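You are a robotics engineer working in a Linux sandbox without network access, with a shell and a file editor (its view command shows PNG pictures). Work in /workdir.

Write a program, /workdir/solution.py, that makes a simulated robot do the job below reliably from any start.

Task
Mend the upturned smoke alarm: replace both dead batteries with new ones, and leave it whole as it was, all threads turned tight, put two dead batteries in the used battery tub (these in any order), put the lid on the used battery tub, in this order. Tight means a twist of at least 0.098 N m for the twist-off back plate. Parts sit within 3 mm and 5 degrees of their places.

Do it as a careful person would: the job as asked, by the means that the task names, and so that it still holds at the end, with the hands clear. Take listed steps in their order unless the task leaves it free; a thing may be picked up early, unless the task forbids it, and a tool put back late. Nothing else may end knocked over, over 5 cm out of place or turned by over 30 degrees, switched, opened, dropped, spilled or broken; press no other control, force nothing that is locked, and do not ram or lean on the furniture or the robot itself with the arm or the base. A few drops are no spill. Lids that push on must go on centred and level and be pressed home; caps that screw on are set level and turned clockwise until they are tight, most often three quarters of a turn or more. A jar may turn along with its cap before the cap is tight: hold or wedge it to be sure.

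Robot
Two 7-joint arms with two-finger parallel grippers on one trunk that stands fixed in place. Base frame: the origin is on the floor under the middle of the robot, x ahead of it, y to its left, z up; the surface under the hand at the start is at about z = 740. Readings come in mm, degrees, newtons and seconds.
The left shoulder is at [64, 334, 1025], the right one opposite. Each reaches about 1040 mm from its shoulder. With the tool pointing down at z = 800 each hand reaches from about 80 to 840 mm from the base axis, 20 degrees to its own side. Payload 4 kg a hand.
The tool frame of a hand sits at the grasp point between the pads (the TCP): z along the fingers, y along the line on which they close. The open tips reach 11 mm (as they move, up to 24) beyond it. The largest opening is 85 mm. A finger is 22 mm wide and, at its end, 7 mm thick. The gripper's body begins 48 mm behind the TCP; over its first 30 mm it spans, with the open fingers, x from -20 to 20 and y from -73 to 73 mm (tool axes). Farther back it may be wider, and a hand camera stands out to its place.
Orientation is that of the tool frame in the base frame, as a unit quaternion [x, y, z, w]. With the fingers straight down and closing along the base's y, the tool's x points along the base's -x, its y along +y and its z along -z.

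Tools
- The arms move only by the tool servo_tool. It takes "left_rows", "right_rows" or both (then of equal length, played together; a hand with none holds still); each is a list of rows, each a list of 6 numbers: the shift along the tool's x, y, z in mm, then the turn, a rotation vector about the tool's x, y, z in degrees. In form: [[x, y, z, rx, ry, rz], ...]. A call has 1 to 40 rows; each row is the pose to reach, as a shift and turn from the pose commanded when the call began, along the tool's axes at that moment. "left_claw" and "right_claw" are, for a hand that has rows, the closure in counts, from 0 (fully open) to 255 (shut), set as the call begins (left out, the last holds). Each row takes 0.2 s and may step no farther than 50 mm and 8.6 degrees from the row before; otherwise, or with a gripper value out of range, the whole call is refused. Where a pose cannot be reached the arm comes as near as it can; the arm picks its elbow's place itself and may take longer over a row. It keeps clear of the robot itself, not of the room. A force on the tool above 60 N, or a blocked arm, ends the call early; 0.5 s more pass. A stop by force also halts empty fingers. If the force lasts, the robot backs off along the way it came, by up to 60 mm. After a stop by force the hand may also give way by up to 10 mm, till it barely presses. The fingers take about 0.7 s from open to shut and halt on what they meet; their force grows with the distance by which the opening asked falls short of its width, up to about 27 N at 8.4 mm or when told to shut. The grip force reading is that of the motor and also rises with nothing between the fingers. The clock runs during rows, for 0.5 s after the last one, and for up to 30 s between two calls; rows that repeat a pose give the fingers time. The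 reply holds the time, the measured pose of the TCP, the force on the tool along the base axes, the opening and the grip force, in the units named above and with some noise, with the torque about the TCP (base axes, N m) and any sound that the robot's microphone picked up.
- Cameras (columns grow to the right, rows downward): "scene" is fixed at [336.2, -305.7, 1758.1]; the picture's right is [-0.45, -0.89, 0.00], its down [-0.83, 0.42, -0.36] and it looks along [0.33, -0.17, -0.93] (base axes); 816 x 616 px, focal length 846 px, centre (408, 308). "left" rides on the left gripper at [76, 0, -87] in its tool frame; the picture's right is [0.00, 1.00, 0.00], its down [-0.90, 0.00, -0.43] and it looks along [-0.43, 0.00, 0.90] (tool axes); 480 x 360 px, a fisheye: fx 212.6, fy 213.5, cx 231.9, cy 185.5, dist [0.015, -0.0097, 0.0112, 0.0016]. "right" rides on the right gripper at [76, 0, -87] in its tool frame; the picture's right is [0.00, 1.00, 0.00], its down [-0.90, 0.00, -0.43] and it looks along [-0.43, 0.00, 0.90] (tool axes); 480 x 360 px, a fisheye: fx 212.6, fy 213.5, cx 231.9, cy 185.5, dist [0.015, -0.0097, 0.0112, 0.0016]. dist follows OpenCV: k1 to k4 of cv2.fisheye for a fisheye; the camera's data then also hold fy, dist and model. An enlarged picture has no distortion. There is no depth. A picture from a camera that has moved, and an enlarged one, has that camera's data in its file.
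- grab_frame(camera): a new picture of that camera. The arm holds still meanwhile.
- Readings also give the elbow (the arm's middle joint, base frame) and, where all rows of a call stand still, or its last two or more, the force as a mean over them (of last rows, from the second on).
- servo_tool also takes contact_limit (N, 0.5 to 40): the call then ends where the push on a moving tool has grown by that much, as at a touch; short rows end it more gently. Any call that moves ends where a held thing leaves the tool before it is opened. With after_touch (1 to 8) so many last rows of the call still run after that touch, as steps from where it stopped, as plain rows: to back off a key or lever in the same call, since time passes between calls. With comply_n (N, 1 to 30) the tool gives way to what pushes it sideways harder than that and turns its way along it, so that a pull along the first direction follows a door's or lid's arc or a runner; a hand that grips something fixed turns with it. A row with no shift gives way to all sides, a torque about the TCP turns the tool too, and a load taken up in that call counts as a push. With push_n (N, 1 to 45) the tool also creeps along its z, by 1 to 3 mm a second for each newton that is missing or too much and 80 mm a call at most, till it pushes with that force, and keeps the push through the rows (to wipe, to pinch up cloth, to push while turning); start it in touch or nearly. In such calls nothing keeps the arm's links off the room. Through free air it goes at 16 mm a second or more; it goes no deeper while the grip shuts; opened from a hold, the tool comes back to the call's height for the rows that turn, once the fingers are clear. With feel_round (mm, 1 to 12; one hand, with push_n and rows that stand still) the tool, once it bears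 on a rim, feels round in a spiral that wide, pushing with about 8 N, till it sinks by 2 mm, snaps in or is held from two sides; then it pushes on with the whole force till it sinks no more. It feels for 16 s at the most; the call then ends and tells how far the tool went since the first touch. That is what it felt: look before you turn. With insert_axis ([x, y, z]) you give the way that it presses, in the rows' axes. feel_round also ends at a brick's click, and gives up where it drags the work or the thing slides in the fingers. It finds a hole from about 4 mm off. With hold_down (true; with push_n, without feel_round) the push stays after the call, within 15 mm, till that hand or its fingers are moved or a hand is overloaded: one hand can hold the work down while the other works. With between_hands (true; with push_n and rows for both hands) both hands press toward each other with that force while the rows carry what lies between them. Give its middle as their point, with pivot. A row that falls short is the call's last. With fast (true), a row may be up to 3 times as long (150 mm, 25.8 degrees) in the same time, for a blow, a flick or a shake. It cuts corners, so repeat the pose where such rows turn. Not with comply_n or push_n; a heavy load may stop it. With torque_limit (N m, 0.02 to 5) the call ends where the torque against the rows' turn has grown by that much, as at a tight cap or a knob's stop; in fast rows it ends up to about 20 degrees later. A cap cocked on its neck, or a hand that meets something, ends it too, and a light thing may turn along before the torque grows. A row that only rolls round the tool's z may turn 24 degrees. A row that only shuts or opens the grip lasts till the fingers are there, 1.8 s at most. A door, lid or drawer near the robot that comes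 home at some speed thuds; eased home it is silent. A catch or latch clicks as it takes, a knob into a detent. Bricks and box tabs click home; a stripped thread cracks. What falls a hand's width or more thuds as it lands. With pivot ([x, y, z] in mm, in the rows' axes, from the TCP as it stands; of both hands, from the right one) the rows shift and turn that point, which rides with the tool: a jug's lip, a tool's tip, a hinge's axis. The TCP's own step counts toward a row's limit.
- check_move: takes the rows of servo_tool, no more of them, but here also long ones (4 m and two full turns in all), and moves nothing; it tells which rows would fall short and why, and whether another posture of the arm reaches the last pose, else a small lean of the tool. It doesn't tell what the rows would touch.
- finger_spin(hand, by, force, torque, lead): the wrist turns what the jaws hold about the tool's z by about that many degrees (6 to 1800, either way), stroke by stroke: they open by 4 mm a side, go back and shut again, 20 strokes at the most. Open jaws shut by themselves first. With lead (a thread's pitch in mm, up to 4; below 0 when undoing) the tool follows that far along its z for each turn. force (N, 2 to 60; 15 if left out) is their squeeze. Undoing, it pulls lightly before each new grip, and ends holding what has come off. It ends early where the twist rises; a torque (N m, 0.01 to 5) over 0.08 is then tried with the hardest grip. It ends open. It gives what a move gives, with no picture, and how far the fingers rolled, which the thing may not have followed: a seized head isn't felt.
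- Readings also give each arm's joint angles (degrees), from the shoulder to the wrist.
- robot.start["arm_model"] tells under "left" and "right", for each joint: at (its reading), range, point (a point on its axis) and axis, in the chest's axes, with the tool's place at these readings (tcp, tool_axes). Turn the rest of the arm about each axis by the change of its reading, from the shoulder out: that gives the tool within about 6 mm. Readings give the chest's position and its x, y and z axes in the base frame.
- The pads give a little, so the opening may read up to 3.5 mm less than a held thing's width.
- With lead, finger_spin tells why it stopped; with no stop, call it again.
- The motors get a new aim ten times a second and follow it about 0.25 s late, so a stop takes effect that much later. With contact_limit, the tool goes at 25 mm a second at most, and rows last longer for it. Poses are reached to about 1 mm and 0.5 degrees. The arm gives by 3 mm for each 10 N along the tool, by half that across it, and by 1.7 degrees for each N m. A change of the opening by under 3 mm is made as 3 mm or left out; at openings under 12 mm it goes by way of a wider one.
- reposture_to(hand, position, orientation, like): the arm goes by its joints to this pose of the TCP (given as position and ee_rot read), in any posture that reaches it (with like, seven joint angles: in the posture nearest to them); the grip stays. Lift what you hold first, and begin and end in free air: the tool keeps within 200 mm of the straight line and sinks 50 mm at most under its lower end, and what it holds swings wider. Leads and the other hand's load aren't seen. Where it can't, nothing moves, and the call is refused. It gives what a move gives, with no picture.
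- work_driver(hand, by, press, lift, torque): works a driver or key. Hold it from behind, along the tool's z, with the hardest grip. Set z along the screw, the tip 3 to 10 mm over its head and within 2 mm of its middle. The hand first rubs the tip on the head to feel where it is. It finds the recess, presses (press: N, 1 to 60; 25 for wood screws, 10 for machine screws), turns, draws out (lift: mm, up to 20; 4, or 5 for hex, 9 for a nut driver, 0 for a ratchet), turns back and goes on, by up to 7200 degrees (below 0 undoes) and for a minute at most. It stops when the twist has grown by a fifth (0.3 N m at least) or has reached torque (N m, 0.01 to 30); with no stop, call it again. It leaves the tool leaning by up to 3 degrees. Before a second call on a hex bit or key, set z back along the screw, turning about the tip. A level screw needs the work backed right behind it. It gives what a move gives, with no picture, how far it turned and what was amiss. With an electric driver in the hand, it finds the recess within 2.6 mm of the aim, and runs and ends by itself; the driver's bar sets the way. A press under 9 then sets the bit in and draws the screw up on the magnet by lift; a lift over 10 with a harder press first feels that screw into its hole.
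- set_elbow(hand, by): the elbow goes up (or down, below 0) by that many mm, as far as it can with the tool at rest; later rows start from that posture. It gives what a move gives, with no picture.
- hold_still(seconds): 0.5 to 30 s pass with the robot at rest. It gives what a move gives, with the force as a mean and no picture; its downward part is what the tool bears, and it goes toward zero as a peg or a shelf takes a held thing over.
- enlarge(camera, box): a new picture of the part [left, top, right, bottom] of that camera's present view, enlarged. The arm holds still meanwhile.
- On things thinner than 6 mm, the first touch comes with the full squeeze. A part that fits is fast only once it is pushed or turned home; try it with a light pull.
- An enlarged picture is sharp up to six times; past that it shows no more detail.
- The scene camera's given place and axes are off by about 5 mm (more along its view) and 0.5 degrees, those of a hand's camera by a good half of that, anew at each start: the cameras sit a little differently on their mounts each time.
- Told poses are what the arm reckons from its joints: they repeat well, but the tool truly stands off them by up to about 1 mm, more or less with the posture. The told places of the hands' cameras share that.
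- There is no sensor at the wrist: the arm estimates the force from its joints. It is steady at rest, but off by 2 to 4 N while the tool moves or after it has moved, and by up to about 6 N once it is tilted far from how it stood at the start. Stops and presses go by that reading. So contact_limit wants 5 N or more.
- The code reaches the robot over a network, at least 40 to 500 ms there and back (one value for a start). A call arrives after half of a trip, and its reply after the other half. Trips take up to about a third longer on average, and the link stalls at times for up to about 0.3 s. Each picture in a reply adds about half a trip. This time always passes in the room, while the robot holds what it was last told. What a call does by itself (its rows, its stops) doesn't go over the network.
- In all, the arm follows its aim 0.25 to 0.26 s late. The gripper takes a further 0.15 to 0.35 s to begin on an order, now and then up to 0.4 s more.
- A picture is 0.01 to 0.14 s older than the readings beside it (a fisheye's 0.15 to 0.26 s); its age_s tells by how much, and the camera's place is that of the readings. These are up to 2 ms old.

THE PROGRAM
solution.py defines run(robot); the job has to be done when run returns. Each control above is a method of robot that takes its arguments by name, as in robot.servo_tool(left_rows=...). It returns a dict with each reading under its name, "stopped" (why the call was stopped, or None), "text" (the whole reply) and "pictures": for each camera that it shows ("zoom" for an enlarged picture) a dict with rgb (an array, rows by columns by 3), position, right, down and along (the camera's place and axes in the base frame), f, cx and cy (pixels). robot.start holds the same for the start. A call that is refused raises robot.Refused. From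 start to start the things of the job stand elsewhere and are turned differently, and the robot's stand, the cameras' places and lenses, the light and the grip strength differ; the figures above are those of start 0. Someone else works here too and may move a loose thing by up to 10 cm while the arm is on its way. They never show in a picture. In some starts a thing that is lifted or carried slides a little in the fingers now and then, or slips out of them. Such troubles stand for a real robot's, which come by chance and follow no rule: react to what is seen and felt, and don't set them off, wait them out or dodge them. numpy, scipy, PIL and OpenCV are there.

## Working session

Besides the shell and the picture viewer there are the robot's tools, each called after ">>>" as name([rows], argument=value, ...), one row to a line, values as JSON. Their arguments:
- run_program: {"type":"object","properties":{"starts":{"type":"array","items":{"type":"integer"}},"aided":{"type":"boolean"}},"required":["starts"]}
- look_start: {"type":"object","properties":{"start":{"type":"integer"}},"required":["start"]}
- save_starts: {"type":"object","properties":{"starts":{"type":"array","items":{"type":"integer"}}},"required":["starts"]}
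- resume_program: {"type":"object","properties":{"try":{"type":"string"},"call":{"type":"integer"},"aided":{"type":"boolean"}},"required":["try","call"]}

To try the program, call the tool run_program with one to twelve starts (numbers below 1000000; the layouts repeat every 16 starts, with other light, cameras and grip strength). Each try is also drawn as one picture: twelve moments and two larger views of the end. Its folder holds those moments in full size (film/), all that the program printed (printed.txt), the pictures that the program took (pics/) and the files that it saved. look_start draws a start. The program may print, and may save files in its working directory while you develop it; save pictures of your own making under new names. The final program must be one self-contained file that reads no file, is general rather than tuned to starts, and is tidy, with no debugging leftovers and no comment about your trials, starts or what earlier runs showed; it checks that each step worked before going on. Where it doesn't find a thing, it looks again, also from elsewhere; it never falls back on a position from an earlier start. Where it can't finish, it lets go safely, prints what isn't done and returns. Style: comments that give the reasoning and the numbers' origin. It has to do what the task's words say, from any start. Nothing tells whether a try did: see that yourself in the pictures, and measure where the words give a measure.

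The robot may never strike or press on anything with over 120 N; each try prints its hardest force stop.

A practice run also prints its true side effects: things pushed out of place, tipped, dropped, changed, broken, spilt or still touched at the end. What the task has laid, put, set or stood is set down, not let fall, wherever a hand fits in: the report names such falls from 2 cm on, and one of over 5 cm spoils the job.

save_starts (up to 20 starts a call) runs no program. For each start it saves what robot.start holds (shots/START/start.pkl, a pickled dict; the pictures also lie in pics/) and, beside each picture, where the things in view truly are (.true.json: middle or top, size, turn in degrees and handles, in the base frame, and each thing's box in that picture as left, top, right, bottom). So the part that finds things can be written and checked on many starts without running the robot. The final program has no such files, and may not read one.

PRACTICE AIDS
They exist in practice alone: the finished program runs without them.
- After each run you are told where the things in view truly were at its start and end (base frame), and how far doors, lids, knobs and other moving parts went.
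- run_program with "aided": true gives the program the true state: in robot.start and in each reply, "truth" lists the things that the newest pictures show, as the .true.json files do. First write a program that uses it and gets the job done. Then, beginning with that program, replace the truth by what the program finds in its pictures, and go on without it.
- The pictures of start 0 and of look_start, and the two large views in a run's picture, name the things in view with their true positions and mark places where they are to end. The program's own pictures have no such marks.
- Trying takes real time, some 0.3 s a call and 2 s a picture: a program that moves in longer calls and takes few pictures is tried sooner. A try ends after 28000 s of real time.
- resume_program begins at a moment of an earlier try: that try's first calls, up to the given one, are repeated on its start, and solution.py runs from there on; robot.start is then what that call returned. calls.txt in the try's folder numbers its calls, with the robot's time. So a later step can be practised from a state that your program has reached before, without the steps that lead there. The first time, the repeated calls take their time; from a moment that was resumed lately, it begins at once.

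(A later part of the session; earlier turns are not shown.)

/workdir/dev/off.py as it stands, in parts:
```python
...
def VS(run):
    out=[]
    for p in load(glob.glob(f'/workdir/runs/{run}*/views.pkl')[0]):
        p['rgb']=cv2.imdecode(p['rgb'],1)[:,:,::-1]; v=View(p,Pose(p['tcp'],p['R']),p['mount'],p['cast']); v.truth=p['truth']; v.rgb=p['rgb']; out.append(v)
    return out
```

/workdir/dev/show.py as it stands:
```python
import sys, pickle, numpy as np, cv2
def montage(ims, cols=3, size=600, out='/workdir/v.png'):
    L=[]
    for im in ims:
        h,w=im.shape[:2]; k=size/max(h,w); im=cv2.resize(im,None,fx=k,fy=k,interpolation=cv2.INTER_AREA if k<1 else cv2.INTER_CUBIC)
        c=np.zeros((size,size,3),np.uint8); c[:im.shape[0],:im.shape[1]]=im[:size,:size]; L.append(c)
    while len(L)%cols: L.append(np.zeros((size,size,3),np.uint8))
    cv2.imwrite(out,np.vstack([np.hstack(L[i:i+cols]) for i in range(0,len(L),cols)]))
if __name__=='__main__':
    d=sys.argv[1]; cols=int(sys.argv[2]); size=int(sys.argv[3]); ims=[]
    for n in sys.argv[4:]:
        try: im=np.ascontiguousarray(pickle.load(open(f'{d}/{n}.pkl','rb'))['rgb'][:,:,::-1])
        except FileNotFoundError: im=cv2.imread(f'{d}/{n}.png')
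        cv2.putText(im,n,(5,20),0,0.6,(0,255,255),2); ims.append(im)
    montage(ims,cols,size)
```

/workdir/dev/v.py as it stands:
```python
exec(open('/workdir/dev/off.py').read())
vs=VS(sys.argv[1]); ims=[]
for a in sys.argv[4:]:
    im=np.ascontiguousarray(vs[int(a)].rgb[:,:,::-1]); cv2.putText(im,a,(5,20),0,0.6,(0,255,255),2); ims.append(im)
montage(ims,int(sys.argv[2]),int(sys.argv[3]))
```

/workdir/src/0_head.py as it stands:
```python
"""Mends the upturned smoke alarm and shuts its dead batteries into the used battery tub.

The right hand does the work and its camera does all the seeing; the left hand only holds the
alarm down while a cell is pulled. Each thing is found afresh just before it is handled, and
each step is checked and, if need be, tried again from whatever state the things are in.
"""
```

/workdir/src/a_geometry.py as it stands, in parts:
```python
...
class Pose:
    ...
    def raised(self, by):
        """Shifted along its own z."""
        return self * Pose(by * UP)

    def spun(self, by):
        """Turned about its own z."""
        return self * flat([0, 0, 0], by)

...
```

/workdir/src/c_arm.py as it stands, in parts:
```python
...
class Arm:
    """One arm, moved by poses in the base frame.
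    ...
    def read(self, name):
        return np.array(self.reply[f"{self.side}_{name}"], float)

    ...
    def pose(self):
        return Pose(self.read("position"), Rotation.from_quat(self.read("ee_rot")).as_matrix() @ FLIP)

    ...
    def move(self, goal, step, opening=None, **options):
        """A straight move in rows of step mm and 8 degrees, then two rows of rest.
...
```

```bash
cd /workdir && n=$(grep -n "> seat_plate" runs/030_start75/log.txt | head -1 | cut -d: -f1); tail -n +$n runs/030_start75/log.txt | cut -c1-200 | head -150
```

```text
> seat_plate
> fetch back plate [ 650.4 -419.3  795.2] y-60.2 l[0. 0.]
> locate back plate 63.00
> inspect back plate [ 510.7 -419.7  744.2] y0.2 l[0. 0.] 
      #179 t307 r [ 420.7 -420.6  848.2] y-179.7 F [ 0.  -1.2  0.4] Tz 0.07 op 44.7 {'right_claw': 120}  
      #180 view 40
<  inspect ( [ 510.7 -419.7  744.2] y0.0 l[0. 0.])
    fit back plate 1 [ 510.4 -420.1  744.2] y0.1 l[0. 0.] q0.86  TRUE d=[-0.6 -0.1  0.2] dy=0.1 tilt 0
      #181 t310 r [ 510.5 -420.2  849.1] y-179.8 F [-0.6 -1.4  1.8] Tz -0.08 op 62.7 {'right_claw': 66}  
      #182 view 41
    fit back plate 2 [ 510.5 -419.7  743.8] y0.1 l[-1.3  0.1] q0.74  TRUE d=[-0.5  0.3 -0.2] dy=0.1 tilt 0
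<  locate [ 510.5 -419.7  743.8] y0.1 l[-1.3  0.1]
> grip back plate [ 510.5 -419.7  743.8] y0.1 l[-1.3  0.1] [ 650.4 -419.3  795.2] y-60.2 l[0. 0.]
      #183 t313 r [ 510.4 -420.3  848.9] y-179.8 F [-0.1 -1.   2.1] Tz -0.05 op 62.7 {'right_claw': 66}  
      #184 t317 r [ 510.3 -419.9  779.2] y179.8 F [ 0.  -2.3  3. ] Tz 0.0 op 62.7 {'contact_limit': 10}  
> feel [ 510.5 -419.7  761. ] y-179.9 l[0. 0.] 2.00
      #185 t319 r [ 510.5 -419.   760.9] y-179.8 F [ 0.4 -1.6  1.5] Tz -0.01 op 62.7 {'contact_limit': 6}  
<  feel -0.08
      #186 t321 r [ 510.5 -419.   760.9] y-179.8 F [ 0.4 -1.6  1.5] Tz -0.01 op 54.0 {'right_claw': 255}  
   held [  0.    0.  -17.1] y180.0 l[0. 0.]  TRUE d=[-0.5  1.  -0.2] dy=0.2 tilt 0
<  fetch [ 510.5 -419.7  743.8] y0.1 l[-1.3  0.1]
> carry [ 650.4 -419.3  807.2] y-60.2 l[0. 0.]
      #187 t323 r [ 510.9 -419.3  829.3] y-179.8 F [-2.3 -1.3  0.7] Tz -0.03 op 54.0   
      #188 t324 r [ 510.8 -419.3  829.1] y-179.8 F [-2.3 -1.3  0.6] Tz -0.02 op 54.0   
      #189 t326 r [ 649.8 -420.   828.3] y-179.8 F [-1.1  0.2  2.2] Tz 0.0 op 54.0   
      #190 t329 r [ 650.6 -419.1  829.1] y120.0 F [ 0.2 -0.4  1.4] Tz 0.01 op 54.0   
      #191 t330 r [ 650.3 -419.9  823.8] y119.5 F [-0.2 -0.4  0.8] Tz 0.21 op 54.0 {'contact_limit': 10}  
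> see_load
      #192 view 42
    fit back plate 1 [ 650.7 -419.4  807.1] y-60.5 l[0.3 0.1] q0.95  TRUE d=[-0.3  0.6 -0.9] dy=-0.5 tilt 0
    fit back plate 1 [ 650.2 -418.8  804.5] y-60.5 l[-0.  -0.1] q0.44  TRUE d=[-0.8  1.2 -3.5] dy=-0.5 tilt 0
    fit back plate 1 [ 654.4 -426.5  810.5] y-60.5 l[3.1 1.6] q0.35  TRUE d=[ 3.4 -6.5  2.5] dy=-0.5 tilt 0
    fit back plate 1 [ 648.6 -416.5  807.8] y-60.5 l[0.8 0.4] q0.23  TRUE d=[-2.4  3.5 -0.2] dy=-0.5 tilt 0
<  see_load 
   held [  0.2  -0.5 -16.7] y180.0 l[ 0.  -0.2]  TRUE d=[-0.3  0.6 -0.9] dy=-0.5 tilt 0
    fit rim 1 [ 650.8 -419.3  789.8] y-90.2 l[0. 0.] q0.45  TRUE d=[-0.2  0.7 18.8] dy=-0.2 tilt 0
      #193 t331 r [ 649.9 -419.3  819.5] y119.5 F [-1.2 -0.8  0.8] Tz 0.14 op 54.0   
> lower [ 650.8 -419.3  795.2] y-60.2 l[0. 0.] 2
> feel [ 650.4 -419.7  803.9] y119.8 l[-0.2 -0.1] 10
      #194 t333 r [ 650.1 -419.9  811.6] y119.9 F [-1.7 -0.6  1.4] Tz -0.04 op 54.0 {'contact_limit': 6} (right hand): the force on the tool changed by as muc heard: pop
<  feel 7.70
<  lower -0.30
> put_down
      #195 t334 r [ 650.1 -419.8  811.6] y119.9 F [-1.5 -0.7  1.3] Tz -0.05 op 54.0   
      #196 t335 r [ 650.1 -419.8  811.6] y119.9 F [-1.5 -0.6  1.1] Tz -0.05 op 63.3 {'right_claw': 66}  
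      #197 t336 r [ 650.1 -419.8  811.6] y119.9 F [-1.6 -0.6  1.1] Tz -0.04 op 63.3   
      #198 t338 r [ 649.8 -419.7  831.9] y119.9 F [-1.8 -1.   2.4] Tz -0.12 op 63.3   
      #199 t339 r [ 650.5 -420.   849.4] y119.9 F [-0.7 -1.9  1.9] Tz 0.0 op 63.3   
> plate_is_seated
> locate back plate 63.00
> inspect back plate [ 650.5 -419.5  794.9] y-60.1 l[-0.1  0.1] 
      #200 t340 r [ 605.4 -341.9  848.6] y119.9 F [-1.9 -1.6  2.3] Tz -0.02 op 45.3 {'right_claw': 120}  
      #201 view 43
<  inspect ( [ 650.5 -419.5  795.2] y118.5 l[0. 0.])
    fit back plate 1 [ 650.3 -419.5  795.2] y118.9 l[0. 0.] q0.40  TRUE d=[-0.7  0.5  0.2] dy=178.9 tilt 0
      #202 t343 r [ 650.2 -419.9  849.6] y118.9 F [-1.7 -0.7  1.9] Tz 0.0 op 63.3 {'right_claw': 66}  
      #203 view 44
    fit back plate 2 [ 650.3 -419.3  794.9] y-60.6 l[-0.9  1.4] q0.69  TRUE d=[-0.7  0.7 -0.1] dy=-0.6 tilt 0
<  locate [ 650.3 -419.3  794.9] y-60.6 l[-0.9  1.4]
<  plate_is_seated True
> lock_plate
> plate_is_seated
> locate back plate 63.00
> inspect back plate [ 650.3 -419.3  794.9] y-60.6 l[-0.9  1.4] 
      #204 t347 r [ 606.3 -340.7  848.6] y119.5 F [ 0.2 -1.   2.3] Tz -0.12 op 45.3 {'right_claw': 120}  
      #205 view 45
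<  inspect ( [ 650.3 -419.3  795.2] y118.5 l[0. 0.])
    fit back plate 1 [ 650.2 -419.4  795.2] y118.7 l[0. 0.] q0.41  TRUE d=[-0.8  0.6  0.2] dy=178.7 tilt 0
      #206 t349 r [ 649.9 -419.1  849. ] y118.6 F [-1.5 -1.1  1.7] Tz -0.02 op 63.3 {'right_claw': 66}  
      #207 view 46
    fit back plate 2 [ 650.4 -419.   795.4] y-60.5 l[-0.7  0.9] q0.68  TRUE d=[-0.6  1.   0.4] dy=-0.5 tilt 0
<  locate [ 650.4 -419.   795.4] y-60.5 l[-0.7  0.9]
<  plate_is_seated True
> grip back plate [ 650.4 -419.   795.4] y-60.5 l[-0.7  0.9] [ 649.9 -419.5  795.2] y-90.4 l[0. 0.]
      #208 t353 r [ 650.2 -418.8  848.5] y119.6 F [-1.5 -0.6  2.1] Tz -0.01 op 63.3 {'right_claw': 66}  
      #209 t354 r [ 650.3 -418.3  830.4] y119.5 F [-0.8 -1.3  1.3] Tz 0.2 op 63.3 {'contact_limit': 10}  
> feel [ 650.4 -419.   812.5] y119.5 l[0. 0.] 2.00
      #210 t356 r [ 650.4 -419.2  812.9] y119.5 F [ 0.1 -1.6  2.6] Tz -0.01 op 63.3 {'contact_limit': 6}  
<  feel 0.41
      #211 t358 r [ 650.5 -419.   812.8] y119.5 F [-0.2 -1.9  2.6] Tz -0.04 op 54.0 {'right_claw': 255}  
   held [  0.1   0.  -17.4] y180.0 l[ 0.  -0.1]  TRUE d=[-0.6  1.   0.4] dy=-0.5 tilt 0
      #212 t359 r [ 650.5 -419.3  812.9] y112.4 F [-0.3 -1.8  2.7] Tz 0.1 op 54.0   
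      #213 t360 r [ 650.5 -419.3  812.9] y105.7 F [-1.  -1.8  2.3] Tz -0.06 op 54.0   
      #214 t362 r [ 650.6 -419.3  813. ] y98.5 F [-0.4 -2.8  2. ] Tz 0.0 op 54.0   
      #215 t363 r [ 650.6 -419.2  813. ] y91.3 F [-0.4 -2.7  2. ] Tz 0.08 op 54.0   
      #216 t364 r [ 650.6 -419.4  813. ] y90.4 F [-0.6 -2.8  1.3] Tz -0.02 op 54.0   
      #217 t365 r [ 650.6 -419.4  812.9] y89.8 F [-0.4 -2.7  1.6] Tz -0.05 op 54.0   
      #218 t366 r [ 650.6 -419.4  812.9] y89.4 F [-0.3 -2.5  1.6] Tz -0.1 op 54.0   
      #219 t367 r [ 650.6 -419.4  812.9] y88.9 F [-0.6 -2.2  1.5] Tz -0.14 op 54.0   
      #220 t368 r [ 650.6 -419.5  812.9] y88.1 F [-0.5 -2.   1.5] Tz -0.2 op 54.0   
      #221 t370 r [ 650.6 -419.5  812.9] y87.5 F [-0.5 -2.   1.7] Tz -0.16 op 54.0   
      #222 t371 r [ 650.6 -419.5  812.8] y87.0 F [-0.5 -1.9  1.9] Tz -0.12 op 54.0   
      #223 t372 r [ 650.6 -419.5  812.8] y86.5 F [-0.5 -1.9  1.4] Tz -0.01 op 54.0   
      #224 t373 r [ 650.6 -419.6  812.8] y85.6 F [-0.7 -1.7  0.9] Tz 0.04 op 54.0   
      #225 t374 r [ 650.6 -419.6  812.8] y85.1 F [-0.6 -1.5  1.1] Tz 0.08 op 54.0   
      #226 t376 r [ 650.6 -419.6  812.8] y84.6 F [-0.7 -1.5  1.5] Tz 0.02 op 54.0   
      #227 t377 r [ 650.6 -419.6  812.8] y84.1 F [-0.4 -1.4  1.8] Tz 0.0 op 54.0   
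      #228 t378 r [ 650.6 -419.7  812.8] y83.2 F [-0.3 -0.7  1.9] Tz -0.07 op 54.0   
      #229 t379 r [ 650.6 -419.7  812.8] y82.7 F [-0.4 -0.5  2. ] Tz -0.02 op 54.0   
      #230 t380 r [ 650.7 -419.2  812.8] y82.1 F [-0.5 -0.9  1.8] Tz -0.02 op 54.0   
      #231 t381 r [ 650.6 -419.2  812.8] y81.8 F [-0.5 -0.9  1.6] Tz -0.09 op 54.0   
      #232 t382 r [ 650.7 -419.3  812.8] y80.9 F [-0.9 -0.6  1.7] Tz -0.09 op 54.0   
      #233 t384 r [ 650.7 -419.3  812.8] y80.3 F [-0.7 -0.4  1.6] Tz -0.08 op 54.0   
      #234 t385 r [ 650.7 -419.2  812.8] y79.9 F [-1.1 -0.7  1.4] Tz -0.06 op 54.0   
      #235 t386 r [ 650.7 -419.3  812.8] y79.0 F [-1.4 -0.7  1.7] Tz -0.01 op 54.0   
> put_down
      #236 t387 r [ 650.7 -419.3  812.8] y79.0 F [-1.3 -0.8  1.7] Tz -0.02 op 54.0   
      #237 t388 r [ 650.7 -419.3  812.9] y79.0 F [-1.2 -0.8  1.7] Tz -0.02 op 63.3 {'right_claw': 66}  
      #238 t389 r [ 650.7 -419.3  812.9] y79.0 F [-1.3 -0.8  1.6] Tz -0.02 op 63.3   
      #239 t391 r [ 650.7 -419.5  833.5] y79.0 F [-0.7  0.6  1.1] Tz 0.04 op 63.3   
      #240 t392 r [ 650.9 -419.8  849.1] y79.0 F [-1.3 -0.4  2. ] Tz -0.02 op 63.3   
> plate_is_locked
<  plate_is_locked False
> lock_plate
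> plate_is_seated
> locate back plate 63.00
> inspect back plate [ 650.6 -419.2  795.4] y-101.0 l[0.1 0.3] 
      #241 t394 r [ 668.1 -330.3  848.8] y79.0 F [-0.2  0.3  2.9] Tz -0.09 op 45.3 {'right_claw': 120}  
      #242 view 47
<  inspect ( [ 650.6 -419.2  795.2] y80.2 l[0. 0.])
    fit back plate 1 [ 650.5 -419.3  795.2] y78.8 l[0. 0.] q0.49  TRUE d=[-0.5  0.7  0.2] dy=179.8 tilt 0
      #243 t396 r [ 650.7 -419.2  849.4] y78.6 F [ 0.2 -0.6  3.1] Tz -0.03 op 63.3 {'right_claw': 66}  
      #244 view 48
    fit back plate 2 [ 651.1 -419.5  795. ] y-101.4 l[0.2 0.9] q0.68  TRUE d=[ 0.1  0.5 -0. ] dy=-0.4 tilt 0
<  locate [ 651.1 -419.5  795. ] y-101.4 l[0.2 0.9]
<  plate_is_seated False
> seat_plate
> fetch back plate [ 650.8 -419.3  795.2] y-60.2 l[0. 0.]
> locate back plate 63.00
> inspect back plate [ 651.1 -419.5  795. ] y-101.4 l[0.2 0.9] 
      #245 t400 r [ 668.8 -331.6  849.1] y78.6 F [-1.2 -0.5  2.2] Tz 0.03 op 45.3 {'right_claw': 120}  
      #246 view 49
<  inspect ( [ 651.1 -419.5  795.2] y80.2 l[0. 0.])
    fit back plate 1 [ 650.6 -419.3  795.2] y78.7 l[0. 0.] q0.48  TRUE d=[-0.4  0.7  0.2] dy=179.7 tilt 0
      #247 t402 r [ 650.4 -419.4  849. ] y78.7 F [-0.6 -1.7  2.5] Tz -0.11 op 63.3 {'right_claw': 66}  
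      #248 view 50
    fit back plate 2 [ 651.1 -419.1  795.6] y-101.5 l[-0.2  0.9] q0.71  TRUE d=[0.1 0.9 0.6] dy=-0.5 tilt 0
<  locate [ 651.1 -419.1  795.6] y-101.5 l[-0.2  0.9]
> grip back plate [ 651.1 -419.1  795.6] y-101.5 l[-0.2  0.9] [ 650.8 -419.3  795.2] y-60.2 l[0. 0.]
      #249 t406 r [ 650.5 -419.3  849. ] y78.7 F [-0.5 -1.7  2.5] Tz -0.11 op 63.3 {'right_claw': 66}  
      #250 t408 r [ 651.6 -419.1  831. ] y78.7 F [ 0.2 -0.1  1.1] Tz 0.06 op 63.3 {'contact_limit': 10}  
> feel [ 651.1 -419.1  812.7] y78.5 l[0. 0.] 2.00
      #251 t410 r [ 651.4 -419.1  812.6] y78.2 F [-0.4 -0.2  0.2] Tz 0.08 op 63.3 {'contact_limit': 6}  
<  feel -0.08
      #252 t412 r [ 650.7 -419.   813.2] y78.2 F [-2.8  0.7  1. ] Tz 0.05 op 54.0 {'right_claw': 255}  
   held [  0.1   0.  -17.6] y180.0 l[ 0.  -0.4]  TRUE d=[-0.4  0.9  0.6] dy=-0.8 tilt 0
<  fetch [ 651.1 -419.1  795.6] y-101.5 l[-0.2  0.9]
> carry [ 650.8 -419.3  807.2] y-60.2 l[0. 0.]
      #253 t413 r [ 651.  -419.3  828.9] y78.2 F [-1.1 -0.8 -0.3] Tz -0.08 op 54.0   
      #254 t415 r [ 651.1 -419.2  829.3] y119.9 F [0.1 0.  1.2] Tz -0.05 op 54.0   
```

View /workdir/runs/030_start75/film.png

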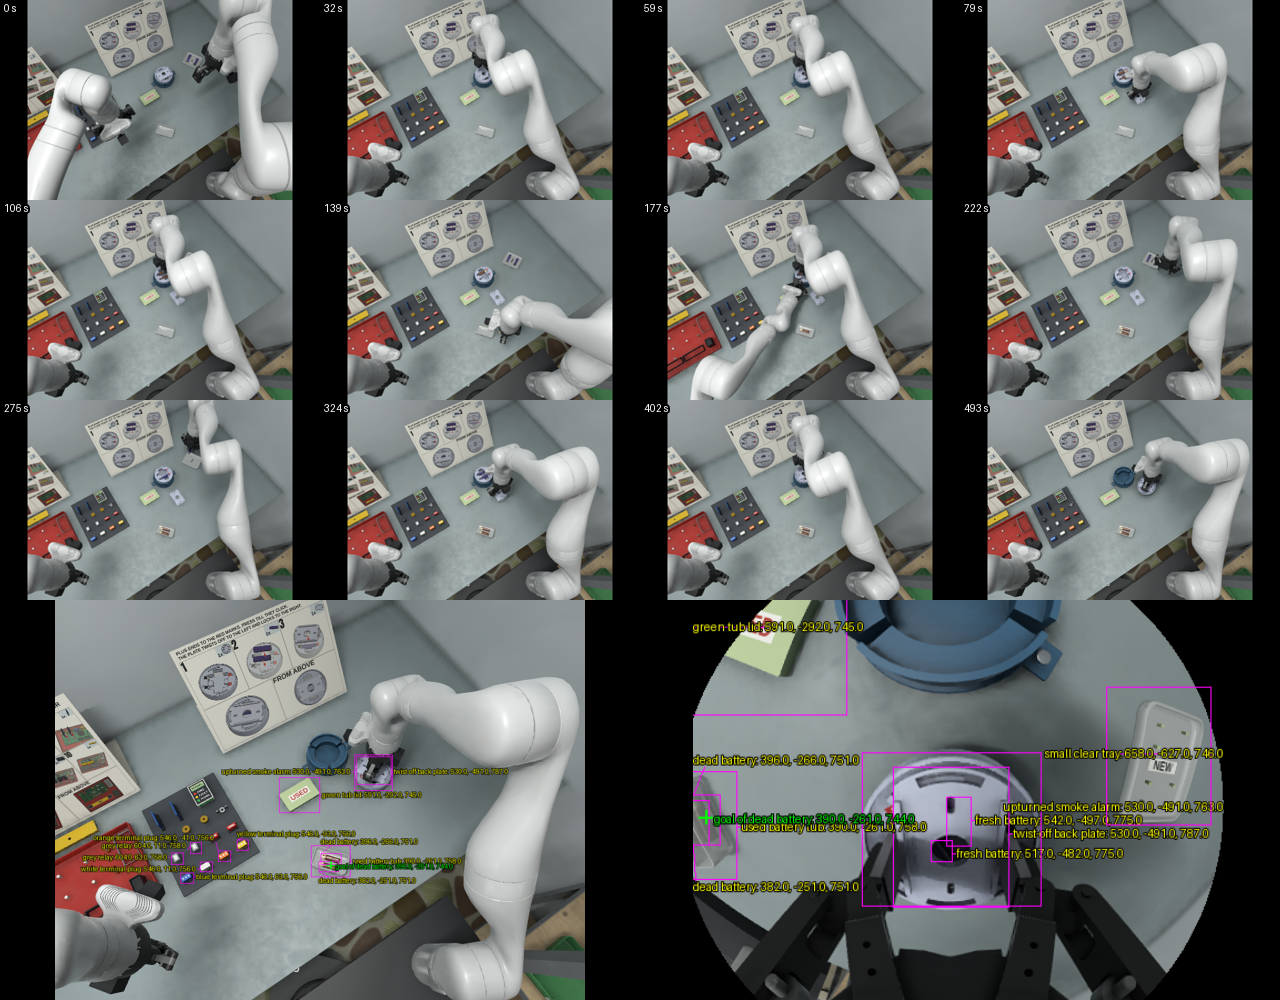

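```bash
cd /workdir && cat > /tmp/a.py <<'E'
exec(open('/workdir/dev/off.py').read())
VV=VS('030_start75')
for i in range(38,len(VV)):
    print(i,[(t['name'][:9],t['centre'],t['yaw'],t['tilt']) for t in VV[i].truth if ('twist' in t['name'] or 'upturned' in t['name']) and 'centre' in t])
E
python3 /tmp/a.py; grep -h "heard" runs/0{25,26,30}_start*/log.txt | sed 's/.*heard/heard/' | sort | uniq -c; grep -n "heard" runs/030_start75/log.txt | cut -c1-220;  python3 dev/v.py 030_start75 3 440 42 44 46 48 50 51; n=$(grep -n "#254" runs/030_start75/log.txt | head -1 | cut -d: -f1); tail -n +$n runs/030_start75/log.txt | cut -c1-200 | head -50
```

```text
38 [('twist-off', [511.0, -420.0, 744.0], 0.0, 0), ('upturned ', [651.0, -420.0, 771.0], -90.0, 0)]
39 [('twist-off', [511.0, -420.0, 744.0], 0.0, 0), ('upturned ', [651.0, -420.0, 771.0], -90.0, 0)]
40 [('twist-off', [511.0, -420.0, 744.0], 0.0, 0), ('upturned ', [651.0, -420.0, 771.0], -90.0, 0)]
41 [('twist-off', [511.0, -420.0, 744.0], 0.0, 0), ('upturned ', [651.0, -420.0, 771.0], -90.0, 0)]
42 [('twist-off', [651.0, -420.0, 808.0], -60.0, 0), ('upturned ', [651.0, -420.0, 771.0], -90.0, 0)]
43 [('twist-off', [651.0, -420.0, 795.0], -60.0, 0), ('upturned ', [650.0, -420.0, 771.0], -89.0, 0)]
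44 [('twist-off', [651.0, -420.0, 795.0], -60.0, 0), ('upturned ', [650.0, -420.0, 771.0], -89.0, 0)]
45 [('twist-off', [651.0, -420.0, 795.0], -60.0, 0), ('upturned ', [650.0, -420.0, 771.0], -89.0, 0)]
46 [('twist-off', [651.0, -420.0, 795.0], -60.0, 0), ('upturned ', [650.0, -420.0, 771.0], -89.0, 0)]
47 [('twist-off', [651.0, -420.0, 795.0], -101.0, 0), ('upturned ', [651.0, -420.0, 771.0], -90.0, 0)]
48 [('twist-off', [651.0, -420.0, 795.0], -101.0, 0), ('upturned ', [651.0, -420.0, 771.0], -90.0, 0)]
49 [('twist-off', [651.0, -420.0, 795.0], -101.0, 0), ('upturned ', [651.0, -420.0, 771.0], -90.0, 0)]
50 [('twist-off', [651.0, -420.0, 795.0], -101.0, 0), ('upturned ', [651.0, -420.0, 771.0], -90.0, 0)]
51 [('twist-off', [652.0, -421.0, 807.0], -60.0, 0), ('upturned ', [652.0, -421.0, 783.0], -48.0, 0)]
52 [('twist-off', [650.0, -420.0, 801.0], -59.0, 1), ('upturned ', [650.0, -420.0, 777.0], -30.0, 1)]
53 [('twist-off', [421.0, -419.0, 831.0], 0.0, 1), ('upturned ', [421.0, -419.0, 807.0], 29.0, 1)]
54 [('twist-off', [451.0, -535.0, 831.0], 30.0, 1), ('upturned ', [451.0, -535.0, 808.0], 59.0, 1)]
55 [('twist-off', [676.0, -375.0, 831.0], 60.0, 1), ('upturned ', [676.0, -375.0, 807.0], 89.0, 1)]
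56 [('twist-off', [421.0, -419.0, 831.0], 0.0, 1), ('upturned ', [421.0, -419.0, 808.0], 29.0, 1)]
57 [('twist-off', [452.0, -534.0, 832.0], 30.0, 1), ('upturned ', [451.0, -534.0, 808.0], 59.0, 1)]
58 [('twist-off', [676.0, -375.0, 832.0], 60.0, 1), ('upturned ', [676.0, -375.0, 808.0], 89.0, 1)]
59 [('twist-off', [421.0, -420.0, 834.0], 0.0, 1), ('upturned ', [420.0, -420.0, 810.0], 29.0, 1)]
60 [('twist-off', [452.0, -535.0, 834.0], 30.0, 1), ('upturned ', [452.0, -535.0, 810.0], 59.0, 1)]
     53 heard: pop
     77 heard: snap
129:      #71 t124 r [ 637.6 -420.6  813.9] y90.1 F [-1.3 -0.8  1.5] Tz -0.05 op 14.1   heard: pop
195:      #105 t185 r [ 664.8 -420.3  813.7] y90.4 F [-2.9 -0.8  1.6] Tz -0.04 op 14.1   heard: pop
263:      #139 t244 r [ 637.  -420.1  802.5] y90.2 F [-1.8 -1.3  2.3] Tz -0.03 op 14.1 {'contact_limit': 6} (right hand): the force on the tool changed by as muc heard: snap
323:      #170 t291 r [ 664.5 -419.5  802.2] y-89.9 F [-4.4 -2.1 11.1] Tz 0.07 op 14.1   heard: snap
378:      #194 t333 r [ 650.1 -419.9  811.6] y119.9 F [-1.7 -0.6  1.4] Tz -0.04 op 54.0 {'contact_limit': 6} (right hand): the force on the tool changed by as muc heard: pop
      #254 t415 r [ 651.1 -419.2  829.3] y119.9 F [0.1 0.  1.2] Tz -0.05 op 54.0   
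      #255 t416 r [ 650.8 -419.2  824.7] y119.8 F [0.1 0.1 0.6] Tz 0.06 op 54.0 {'contact_limit': 10}  
> see_load
      #256 view 51
    fit back plate 1 [ 651.8 -420.   806.5] y-60.2 l[ 0.2 -0. ] q0.95  TRUE d=[-0.2  1.  -0.5] dy=-0.2 tilt 0
    fit back plate 1 [ 651.7 -419.7  805.9] y-60.2 l[0.6 0.2] q0.95  TRUE d=[-0.3  1.3 -1.1] dy=-0.2 tilt 0
    fit back plate 1 [ 653.6 -423.7  809.3] y-60.2 l[1.  0.4] q0.36  TRUE d=[ 1.6 -2.7  2.3] dy=-0.2 tilt 0
    fit back plate 1 [ 648.4 -414.7  806.1] y-60.1 l[1.2 0.6] q0.18  TRUE d=[-3.6  6.3 -0.9] dy=-0.1 tilt 0
<  see_load 
   held [ -1.   -0.5 -18.2] y179.9 l[-0.  -0.7]  TRUE d=[-0.2  1.  -0.5] dy=-0.2 tilt 0
    fit rim 1 [ 650.7 -419.2  789.8] y-90.2 l[0. 0.] q0.13  TRUE d=[-1.3  1.8  6.8] dy=-42.2 tilt 0
      #257 t417 r [ 649.7 -418.4  820.3] y119.8 F [ 0.7 -0.5  1.4] Tz 0.06 op 54.0   
> lower [ 650.7 -419.2  795.2] y-60.2 l[0. 0.] 2
> feel [ 649.7 -418.5  805.4] y119.8 l[-0.6 -0.4] 10
      #258 t418 r [ 649.9 -418.1  819.8] y119.8 F [ 0.1 -0.2  3.4] Tz 0.14 op 54.0 {'contact_limit': 6} (right hand): the force on the tool changed by as muc 
      #259 t420 r [ 649.9 -418.2  822.3] y119.8 F [0.  0.  1.6] Tz 0.06 op 54.0   
      #260 t421 r [ 649.2 -418.6  819.9] y119.8 F [0.3 0.1 1.7] Tz 0.03 op 54.0 {'contact_limit': 6} (right hand): the force on the tool changed by as muc 
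<  feel 14.53
<  lower 6.53
      #261 t438 r [ 648.7 -418.5  818.8] y121.1 F [ 0.  -2.7  6.9] Tz 0.01 op 54.0 {'push_n': 10, 'feel_round': 3}  
> see_load
      #262 view 52
    fit back plate 1 [ 650.1 -419.2  800.5] y-59.0 l[ 0.  -0.3] q0.90  TRUE d=[ 0.1  0.8 -0.5] dy=0.0 tilt 1
    fit back plate 1 [ 650.  -418.9  800. ] y-59.0 l[ 0.4 -0.1] q0.90  TRUE d=[-0.   1.1 -1. ] dy=0.0 tilt 1
    fit back plate 1 [ 652.3 -423.1  800.7] y-59.0 l[1.6 0.6] q0.40  TRUE d=[ 2.3 -3.1 -0.3] dy=0.0 tilt 1
    fit back plate 1 [ 647.9 -415.9  800.7] y-58.9 l[1.3 0.4] q0.27  TRUE d=[-2.1  4.1 -0.3] dy=0.1 tilt 1
<  see_load 
   held [ -1.1  -0.7 -18.3] y179.9 l[-0.  -0.6]  TRUE d=[ 0.1  0.8 -0.5] dy=0.0 tilt 1
<  seat_plate TROUBLE the plate doesn't drop over the studs
<  lock_plate TROUBLE the plate doesn't drop over the studs
> withdraw
      #263 t440 r [ 646.7 -417.5  843.6] y120.7 F [-0.3 -0.9  0.1] Tz -0.07 op 54.0   
      #264 t441 r [ 649.  -418.8  849.5] y120.7 F [-0.7 -0.1  0.4] Tz -0.18 op 54.0   
> lay_aside
> free_spot [ 649.9 -419.5  795.2] y-90.4 l[0. 0.] []
      #265 t443 r [ 420.2 -418.9  848.5] y-179.8 F [-0.7 -1.  -0.1] Tz 0.03 op 54.0   
      #266 view 53
      #267 t445 r [ 450.2 -535.1  849.4] y-150.3 F [ 0.7 -1.3  0.5] Tz 0.0 op 54.0   
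      #268 view 54
      #269 t448 r [ 674.9 -375.5  849.5] y-119.9 F [-0.8  0.8 -0.6] Tz -0.04 op 54.0   
      #270 view 55
<  free_spot [ 719.9 -298.3  739.2] y60.0 l[0. 0.]
> carry [ 719.9 -298.3  769.2] y60.0 l[0. 0.]
      #271 t450 r [ 675.9 -375.8  842.5] y-120.4 F [-4.9  0.8 18.1] Tz 0.01 op 54.0   
<  carry TROUBLE the right hand doesn't get to [ 675. -376.  829.]
<  lay_aside TROUBLE the right hand doesn't get to [ 675. -376.  829.]
> withdraw
      #272 t451 r [ 675.9 -375.8  842.5] y-120.4 F [-2.   0.8  8.3] Tz -0.01 op 54.0   
      #273 t452 r [ 674.5 -376.3  842.7] y-120.5 F [-0.1  0.3  0.9] Tz -0.03 op 54.0   
      #274 t453 r [ 675.6 -375.8  848.6] y-120.5 F [-0.2  0.2 -1. ] Tz -0.08 op 54.0   
```

View /workdir/v.png

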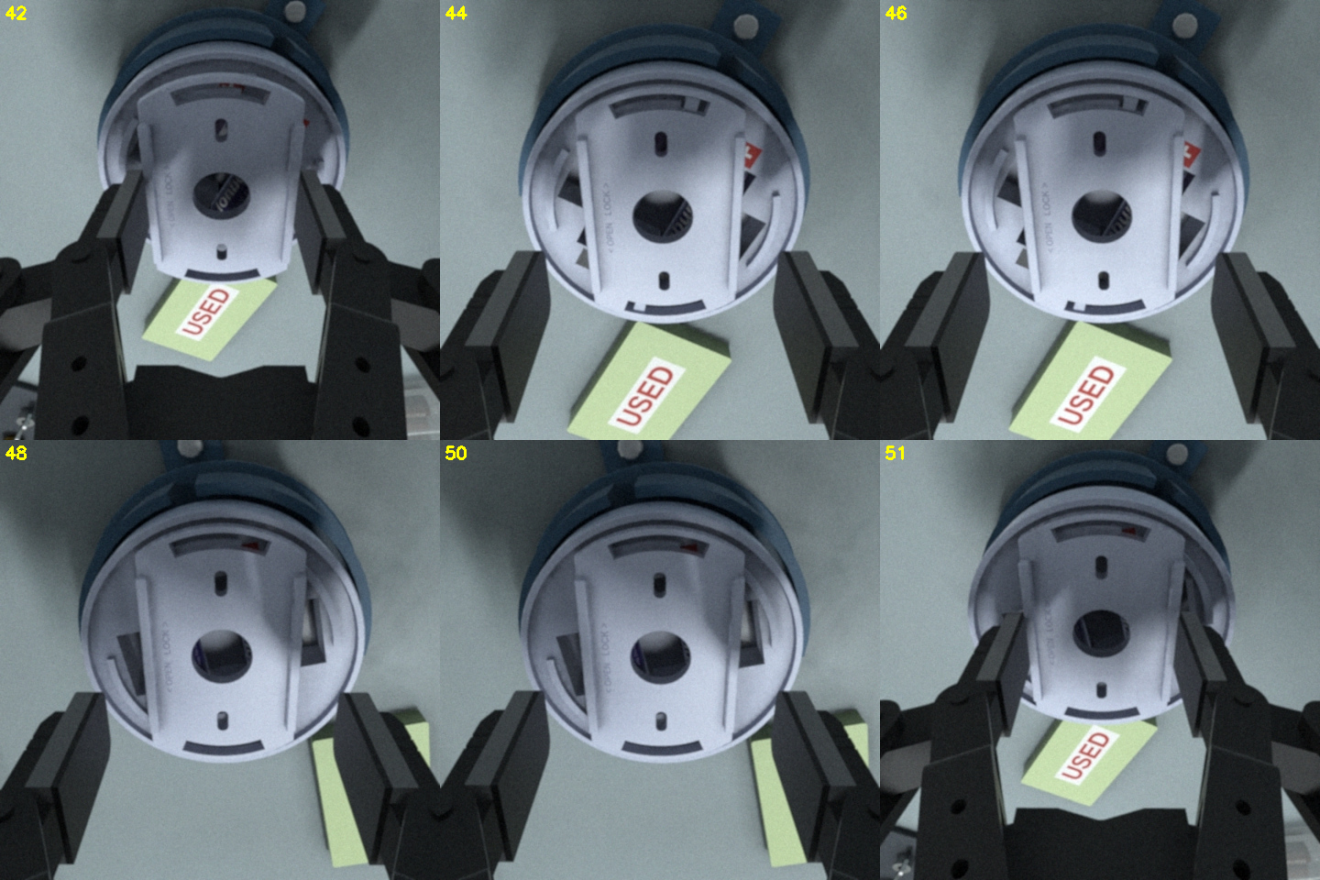

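```bash
cd /workdir && ls runs/030_start75; sed -n '190,197p' runs/030_start75/calls.txt | cut -c1-400; cat runs/030_start75/printed.txt | tail -20 | cut -c1-600; for d in runs/0{25,26,30}_start*; do n=$(grep -n "> seat_plate" $d/log.txt | head -1 | cut -d: -f1); tail -n +$n $d/log.txt | grep -B4 -m1 "<  lower" | grep "#" | tail -1| cut -c1-100; done
```

```text
calls.txt
film
film.png
log.txt
pics
printed.txt
solution.py
views.pkl
190 328.7 s servo_tool
191 329.8 s servo_tool
192 329.9 s enlarge
193 331.2 s servo_tool
194 332.9 s servo_tool
195 334.1 s servo_tool
196 335.2 s servo_tool
197 336.2 s servo_tool
While trying to twist the back plate tight: the plate doesn't drop over the studs
While trying to twist the back plate tight: the right hand doesn't get to [ 675. -376.  829.]
While trying to twist the back plate tight: the right hand doesn't get to [ 676. -376.  829.]
While trying to twist the back plate tight: the right hand doesn't get to [ 678. -376.  829.]
While trying to twist the back plate tight: the right hand doesn't get to [ 675. -376.  829.]
While trying to twist the back plate tight: the right hand doesn't get to [ 677. -376.  829.]
While letting go: the right hand doesn't get to [ 528. -491.  787.]
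Not done: twist the back plate tight; put the lid on the tub
      #193 t358 r [ 700.2 -417.9  813.5] y120.7 F [ 1.1 -0.8  1.8] Tz 0.18 op 54.0 {'contact_limit':
      #187 t297 r [ 651.3 -420.7  813.2] y120.4 F [ 0.4 -0.6  1.3] Tz 0.02 op 54.1 {'contact_limit':
      #193 t396 r [ 650.5 -469.6  813.5] y120.5 F [ 0.3 -1.  -1.7] Tz 0.1 op 54.0 {'contact_limit': 
      #189 t299 r [ 650. -418.  813.] y120.6 F [1.5 1.6 0.9] Tz 0.01 op 54.0 {'contact_limit': 6} (r
      #182 t293 r [ 650.4 -418.9  813.6] y119.3 F [-1.3 -0.8  1.1] Tz 0.12 op 54.0 {'contact_limit':
      #191 t311 r [ 650.5 -418.5  813.3] y120.7 F [-0.5  0.1  0.6] Tz 0.05 op 54.0 {'contact_limit':
      #189 t327 r [ 700.4 -419.6  813.4] y120.2 F [ 1.6 -1.1  1.8] Tz 0.13 op 54.1 {'contact_limit':
      #193 t328 r [ 650.5 -419.1  812.2] y120.2 F [ 1.5 -0.4  0.1] Tz -0.06 op 54.0 {'contact_limit'
      #186 t367 r [ 700.6 -419.5  812.6] y120.8 F [-0.4  0.8 -0.1] Tz 0.09 op 54.1 {'contact_limit':
      #183 t317 r [ 650.1 -419.2  813.3] y120.4 F [ 0.5 -0.9  0.6] Tz 0.18 op 54.0 {'contact_limit':
      #188 t369 r [ 750.3 -469.9  812.2] y120.7 F [ 0.6 -1.3  1. ] Tz 0.06 op 54.0 {'contact_limit':
      #190 t328 r [ 651.  -421.2  812.1] y120.9 F [ 0.3 -1.   1.6] Tz 0.12 op 54.0 {'contact_limit':
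      #191 t360 r [ 651.1 -419.9  816.1] y120.3 F [-2.7  0.1  0.7] Tz 0.15 op 54.0 {'contact_limit':
      #200 t374 r [ 650.7 -419.7  812.7] y120.2 F [1.6 0.3 0.1] Tz 0.22 op 53.9 {'contact_limit': 6}
      #241 t366 r [ 700.4 -419.6  812.9] y120.0 F [-2.4 -0.3  1.5] Tz -0.02 op 54.0 {'contact_limit'
      #184 t297 r [ 650.7 -419.4  812.6] y120.3 F [ 1.  -0.4  0.2] Tz 0.02 op 54.0 {'contact_limit':
      #183 t285 r [ 651.1 -420.8  812.8] y120.2 F [ 0.  -0.6  0.9] Tz 0.13 op 53.8 {'contact_limit':
      #189 t311 r [ 650.5 -419.3  812.5] y120.7 F [-2.2 -0.6  2.5] Tz 0.23 op 54.0 {'contact_limit':
      #187 t301 r [ 650.3 -469.6  813.9] y120.3 F [-0.2 -1.6  0.5] Tz 0.0 op 54.0 {'contact_limit': 
      #192 t331 r [ 650.4 -418.8  812.7] y120.5 F [ 0.5 -1.2  3.1] Tz 0.17 op 54.1 {'contact_limit':
      #192 t376 r [ 650.5 -419.1  813. ] y120.9 F [ 0.3 -0.2  1.6] Tz -0.05 op 54.1 {'contact_limit'
      #189 t324 r [ 649.9 -469.1  812.3] y120.3 F [1.4 1.5 1.1] Tz 0.18 op 54.0 {'contact_limit': 6}
      #194 t333 r [ 650.1 -419.9  811.6] y119.9 F [-1.7 -0.6  1.4] Tz -0.04 op 54.0 {'contact_limit'
      #186 t366 r [ 650.4 -418.9  813.6] y120.8 F [-0.5 -1.2  1.4] Tz -0.08 op 54.1 {'contact_limit'
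      #183 t316 r [ 651.1 -419.3  813.8] y120.3 F [ 0.  -0.1  1.3] Tz 0.08 op 54.1 {'contact_limit':
      #194 t395 r [ 699.6 -420.1  815.5] y120.7 F [-0.8  1.4 -1.4] Tz -0.17 op 54.0 {'contact_limit'
```

```bash
cd /workdir && cat > exp.sh <<'E'
#!/bin/bash
cd /workdir; cat src/0_head.py src/a_geometry.py src/b_vision.py src/c_arm.py > solution.py; cat dev/exp_base.py $1 >> solution.py; python3 -m py_compile solution.py
E
chmod +x exp.sh
cat > dev/exp_base.py <<'E'

np.set_printoptions(suppress=True, precision=1, linewidth=220)
def tr(robot):
    t = robot.enlarge(camera='right', box=[130, 60, 350, 280])['truth']
    return [(x['name'][:5], x['centre'], x['yaw'], x['tilt']) for x in t if ('twist' in x['name'] or 'upturned' in x['name']) and 'centre' in x]
def st(a): 
    s = '%s y%.1f F%s Tz %.2f %s' % (a.pose.p, a.pose.yaw, a.read('ft_force'), a.read('ft_torque')[2], a.heard); a.heard = ''; return s
E
cat > dev/eA.py <<'E'
def run(robot):
    a = Arm(robot, 'right')
    for i in range(30):
        a.move(a.aim.spun(-3), 5.0)
        print(st(a), tr(robot) if i % 3 == 0 else '')
        if a.read('ft_torque')[2] > 0.5: break
    print(tr(robot))
E
./exp.sh dev/eA.py
```

```text
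(no output)
```

>>> resume_program(try="030_start75", call=235, aided=true)

```text
start 75: the program ran to its end; ended at 406 s after 24 calls; force stops 0; side effects: sv plate is still touched; picture: runs/031_start75/film.png
truly, at the start (base frame, mm): fresh battery middle [637.0, -640.0, 751.0], turned -61.0 degrees; fresh battery middle [678.0, -616.0, 751.0], turned 119.0 degrees; twist-off back plate middle [650.0, -420.0, 795.0], turned -90.0 degrees; used battery tub top [389.0, -260.0, 744.0], turned -139.0 degrees; used battery tub middle [389.0, -260.0, 758.0], turned -139.0 degrees; yellow terminal plug middle [546.0, -93.0, 756.0], turned -90.0 degrees; orange terminal plug middle [546.0, -41.0, 756.0], turned -90.0 degrees; white terminal plug middle [546.0, 11.0, 756.0], turned -90.0 degrees; red fuse carrier middle [604.0, -93.0, 756.0], turned -90.0 degrees; red fuse carrier middle [604.0, -41.0, 756.0], turned -90.0 degrees; blue terminal plug middle [546.0, 63.0, 756.0], turned -90.0 degrees; grey relay middle [604.0, 11.0, 758.0], turned -90.0 degrees; grey relay middle [604.0, 63.0, 758.0], turned -90.0 degrees; wing nut middle [662.0, -93.0, 755.0], turned -90.0 degrees; brass thumb nut middle [662.0, -41.0, 753.0], turned -90.0 degrees; dark parts holder middle [645.0, -15.0, 748.0], turned -90.0 degrees
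truly, at the end (base frame, mm): fresh battery middle [636.0, -420.0, 784.0], turned -92.0 degrees; fresh battery middle [665.0, -421.0, 783.0], turned -92.0 degrees; twist-off back plate middle [650.0, -420.0, 795.0], turned -150.0 degrees; dead battery middle [396.0, -266.0, 751.0], turned 40.0 degrees; dead battery middle [382.0, -251.0, 751.0], turned 41.0 degrees; used battery tub top [390.0, -261.0, 744.0], turned -140.0 degrees; used battery tub middle [390.0, -261.0, 758.0], turned -140.0 degrees; upturned smoke alarm middle [650.0, -420.0, 772.0], turned -92.0 degrees; green tub lid middle [591.0, -292.0, 745.0], turned -89.0 degrees; small clear tray middle [658.0, -627.0, 746.0], turned -61.0 degrees; battery leaflet middle [907.0, -386.0, 873.0], turned -92.0 degrees; wing nut middle [662.0, -93.0, 755.0], turned -90.0 degrees; blue terminal plug middle [546.0, 63.0, 756.0], turned -90.0 degrees; red fuse carrier middle [604.0, -93.0, 756.0], turned -90.0 degrees; white terminal plug middle [546.0, 11.0, 756.0], turned -90.0 degrees; yellow terminal plug middle [546.0, -93.0, 756.0], turned -90.0 degrees
[ 650.8 -419.3  812.8] y76.2 F[-1.4 -1.1  1.2] Tz -0.04  [('twist', [651.0, -420.0, 795.0], -104.0, 0), ('uptur', [651.0, -420.0, 771.0], -90.0, 0)]
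[ 650.8 -419.5  812.8] y73.3 F[-1.3 -1.5  2. ] Tz -0.08  
[ 650.8 -419.5  812.9] y70.2 F[-1.2 -1.2  1.4] Tz 0.00  
[ 650.9 -419.3  812.9] y67.3 F[-1.7  0.1  1.2] Tz 0.07  [('twist', [651.0, -420.0, 795.0], -113.0, 0), ('uptur', [651.0, -420.0, 771.0], -90.0, 0)]
[ 650.9 -419.2  812.9] y64.0 F[-1.7  0.3  1.9] Tz -0.12  
[ 650.5 -419.3  812.7] y60.9 F[-2.5  0.9  1.5] Tz 0.12  
[ 650.3 -419.   812.8] y58.0 F[-2.2 -0.3  1.9] Tz -0.19  [('twist', [651.0, -420.0, 795.0], -122.0, 0), ('uptur', [651.0, -420.0, 772.0], -90.0, 0)]
[ 649.9 -419.1  812.6] y55.0 F[-1.9 -1.3  2.3] Tz -0.05  
[ 650.  -419.2  812.6] y52.3 F[-1.4 -1.2  2.4] Tz -0.04  
[ 649.9 -419.3  812.5] y49.2 F[-1.  -2.2  2.3] Tz -0.03  [('twist', [651.0, -420.0, 795.0], -131.0, 0), ('uptur', [651.0, -420.0, 771.0], -91.0, 0)]
[ 649.7 -419.3  812.5] y46.2 F[-2.1 -2.8  2.5] Tz 0.04  
[ 650.  -419.1  812.5] y43.4 F[-2.7 -3.5  2.5] Tz 0.14  
[ 650.  -419.2  812.5] y40.3 F[-0.8 -2.4  2.1] Tz -0.10  [('twist', [651.0, -420.0, 795.0], -139.0, 0), ('uptur', [651.0, -420.0, 771.0], -91.0, 0)]
[ 649.9 -419.3  812.4] y37.3 F[-0.5 -2.2  2.3] Tz 0.03  
[ 650.  -419.2  812.4] y34.4 F[-1.3 -3.3  2.5] Tz 0.08  
[ 649.8 -419.3  812.4] y31.0 F[-1.1 -1.7  2.4] Tz -0.01  [('twist', [650.0, -420.0, 795.0], -149.0, 0), ('uptur', [650.0, -420.0, 771.0], -91.0, 0)]
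[ 649.6 -419.2  812.4] y29.4 F[-2.8 -2.3  2.5] Tz 0.69  
[('twist', [650.0, -420.0, 795.0], -150.0, 0), ('uptur', [650.0, -420.0, 772.0], -92.0, 0)]
```

```bash
cd /workdir && cat > dev/eB.py <<'E'
def lock(a, robot):
    for i in range(40):
        a.move(a.aim.spun(-3), 5.0)
        if a.read('ft_torque')[2] > 0.5: break
    print(' tight', st(a), tr(robot))
def run(robot):
    a = Arm(robot, 'right'); top = a.aim
    print(st(a), tr(robot))
    for i in range(22):
        a.move(a.aim.raised(-1), 2.0); print(st(a))
        if a.read('ft_force')[2] > 34: break
    print(tr(robot))
    a.move(a.pose, 2.0); print(st(a))
    lock(a, robot)
E
./exp.sh dev/eB.py
```

```text
(no output)
```

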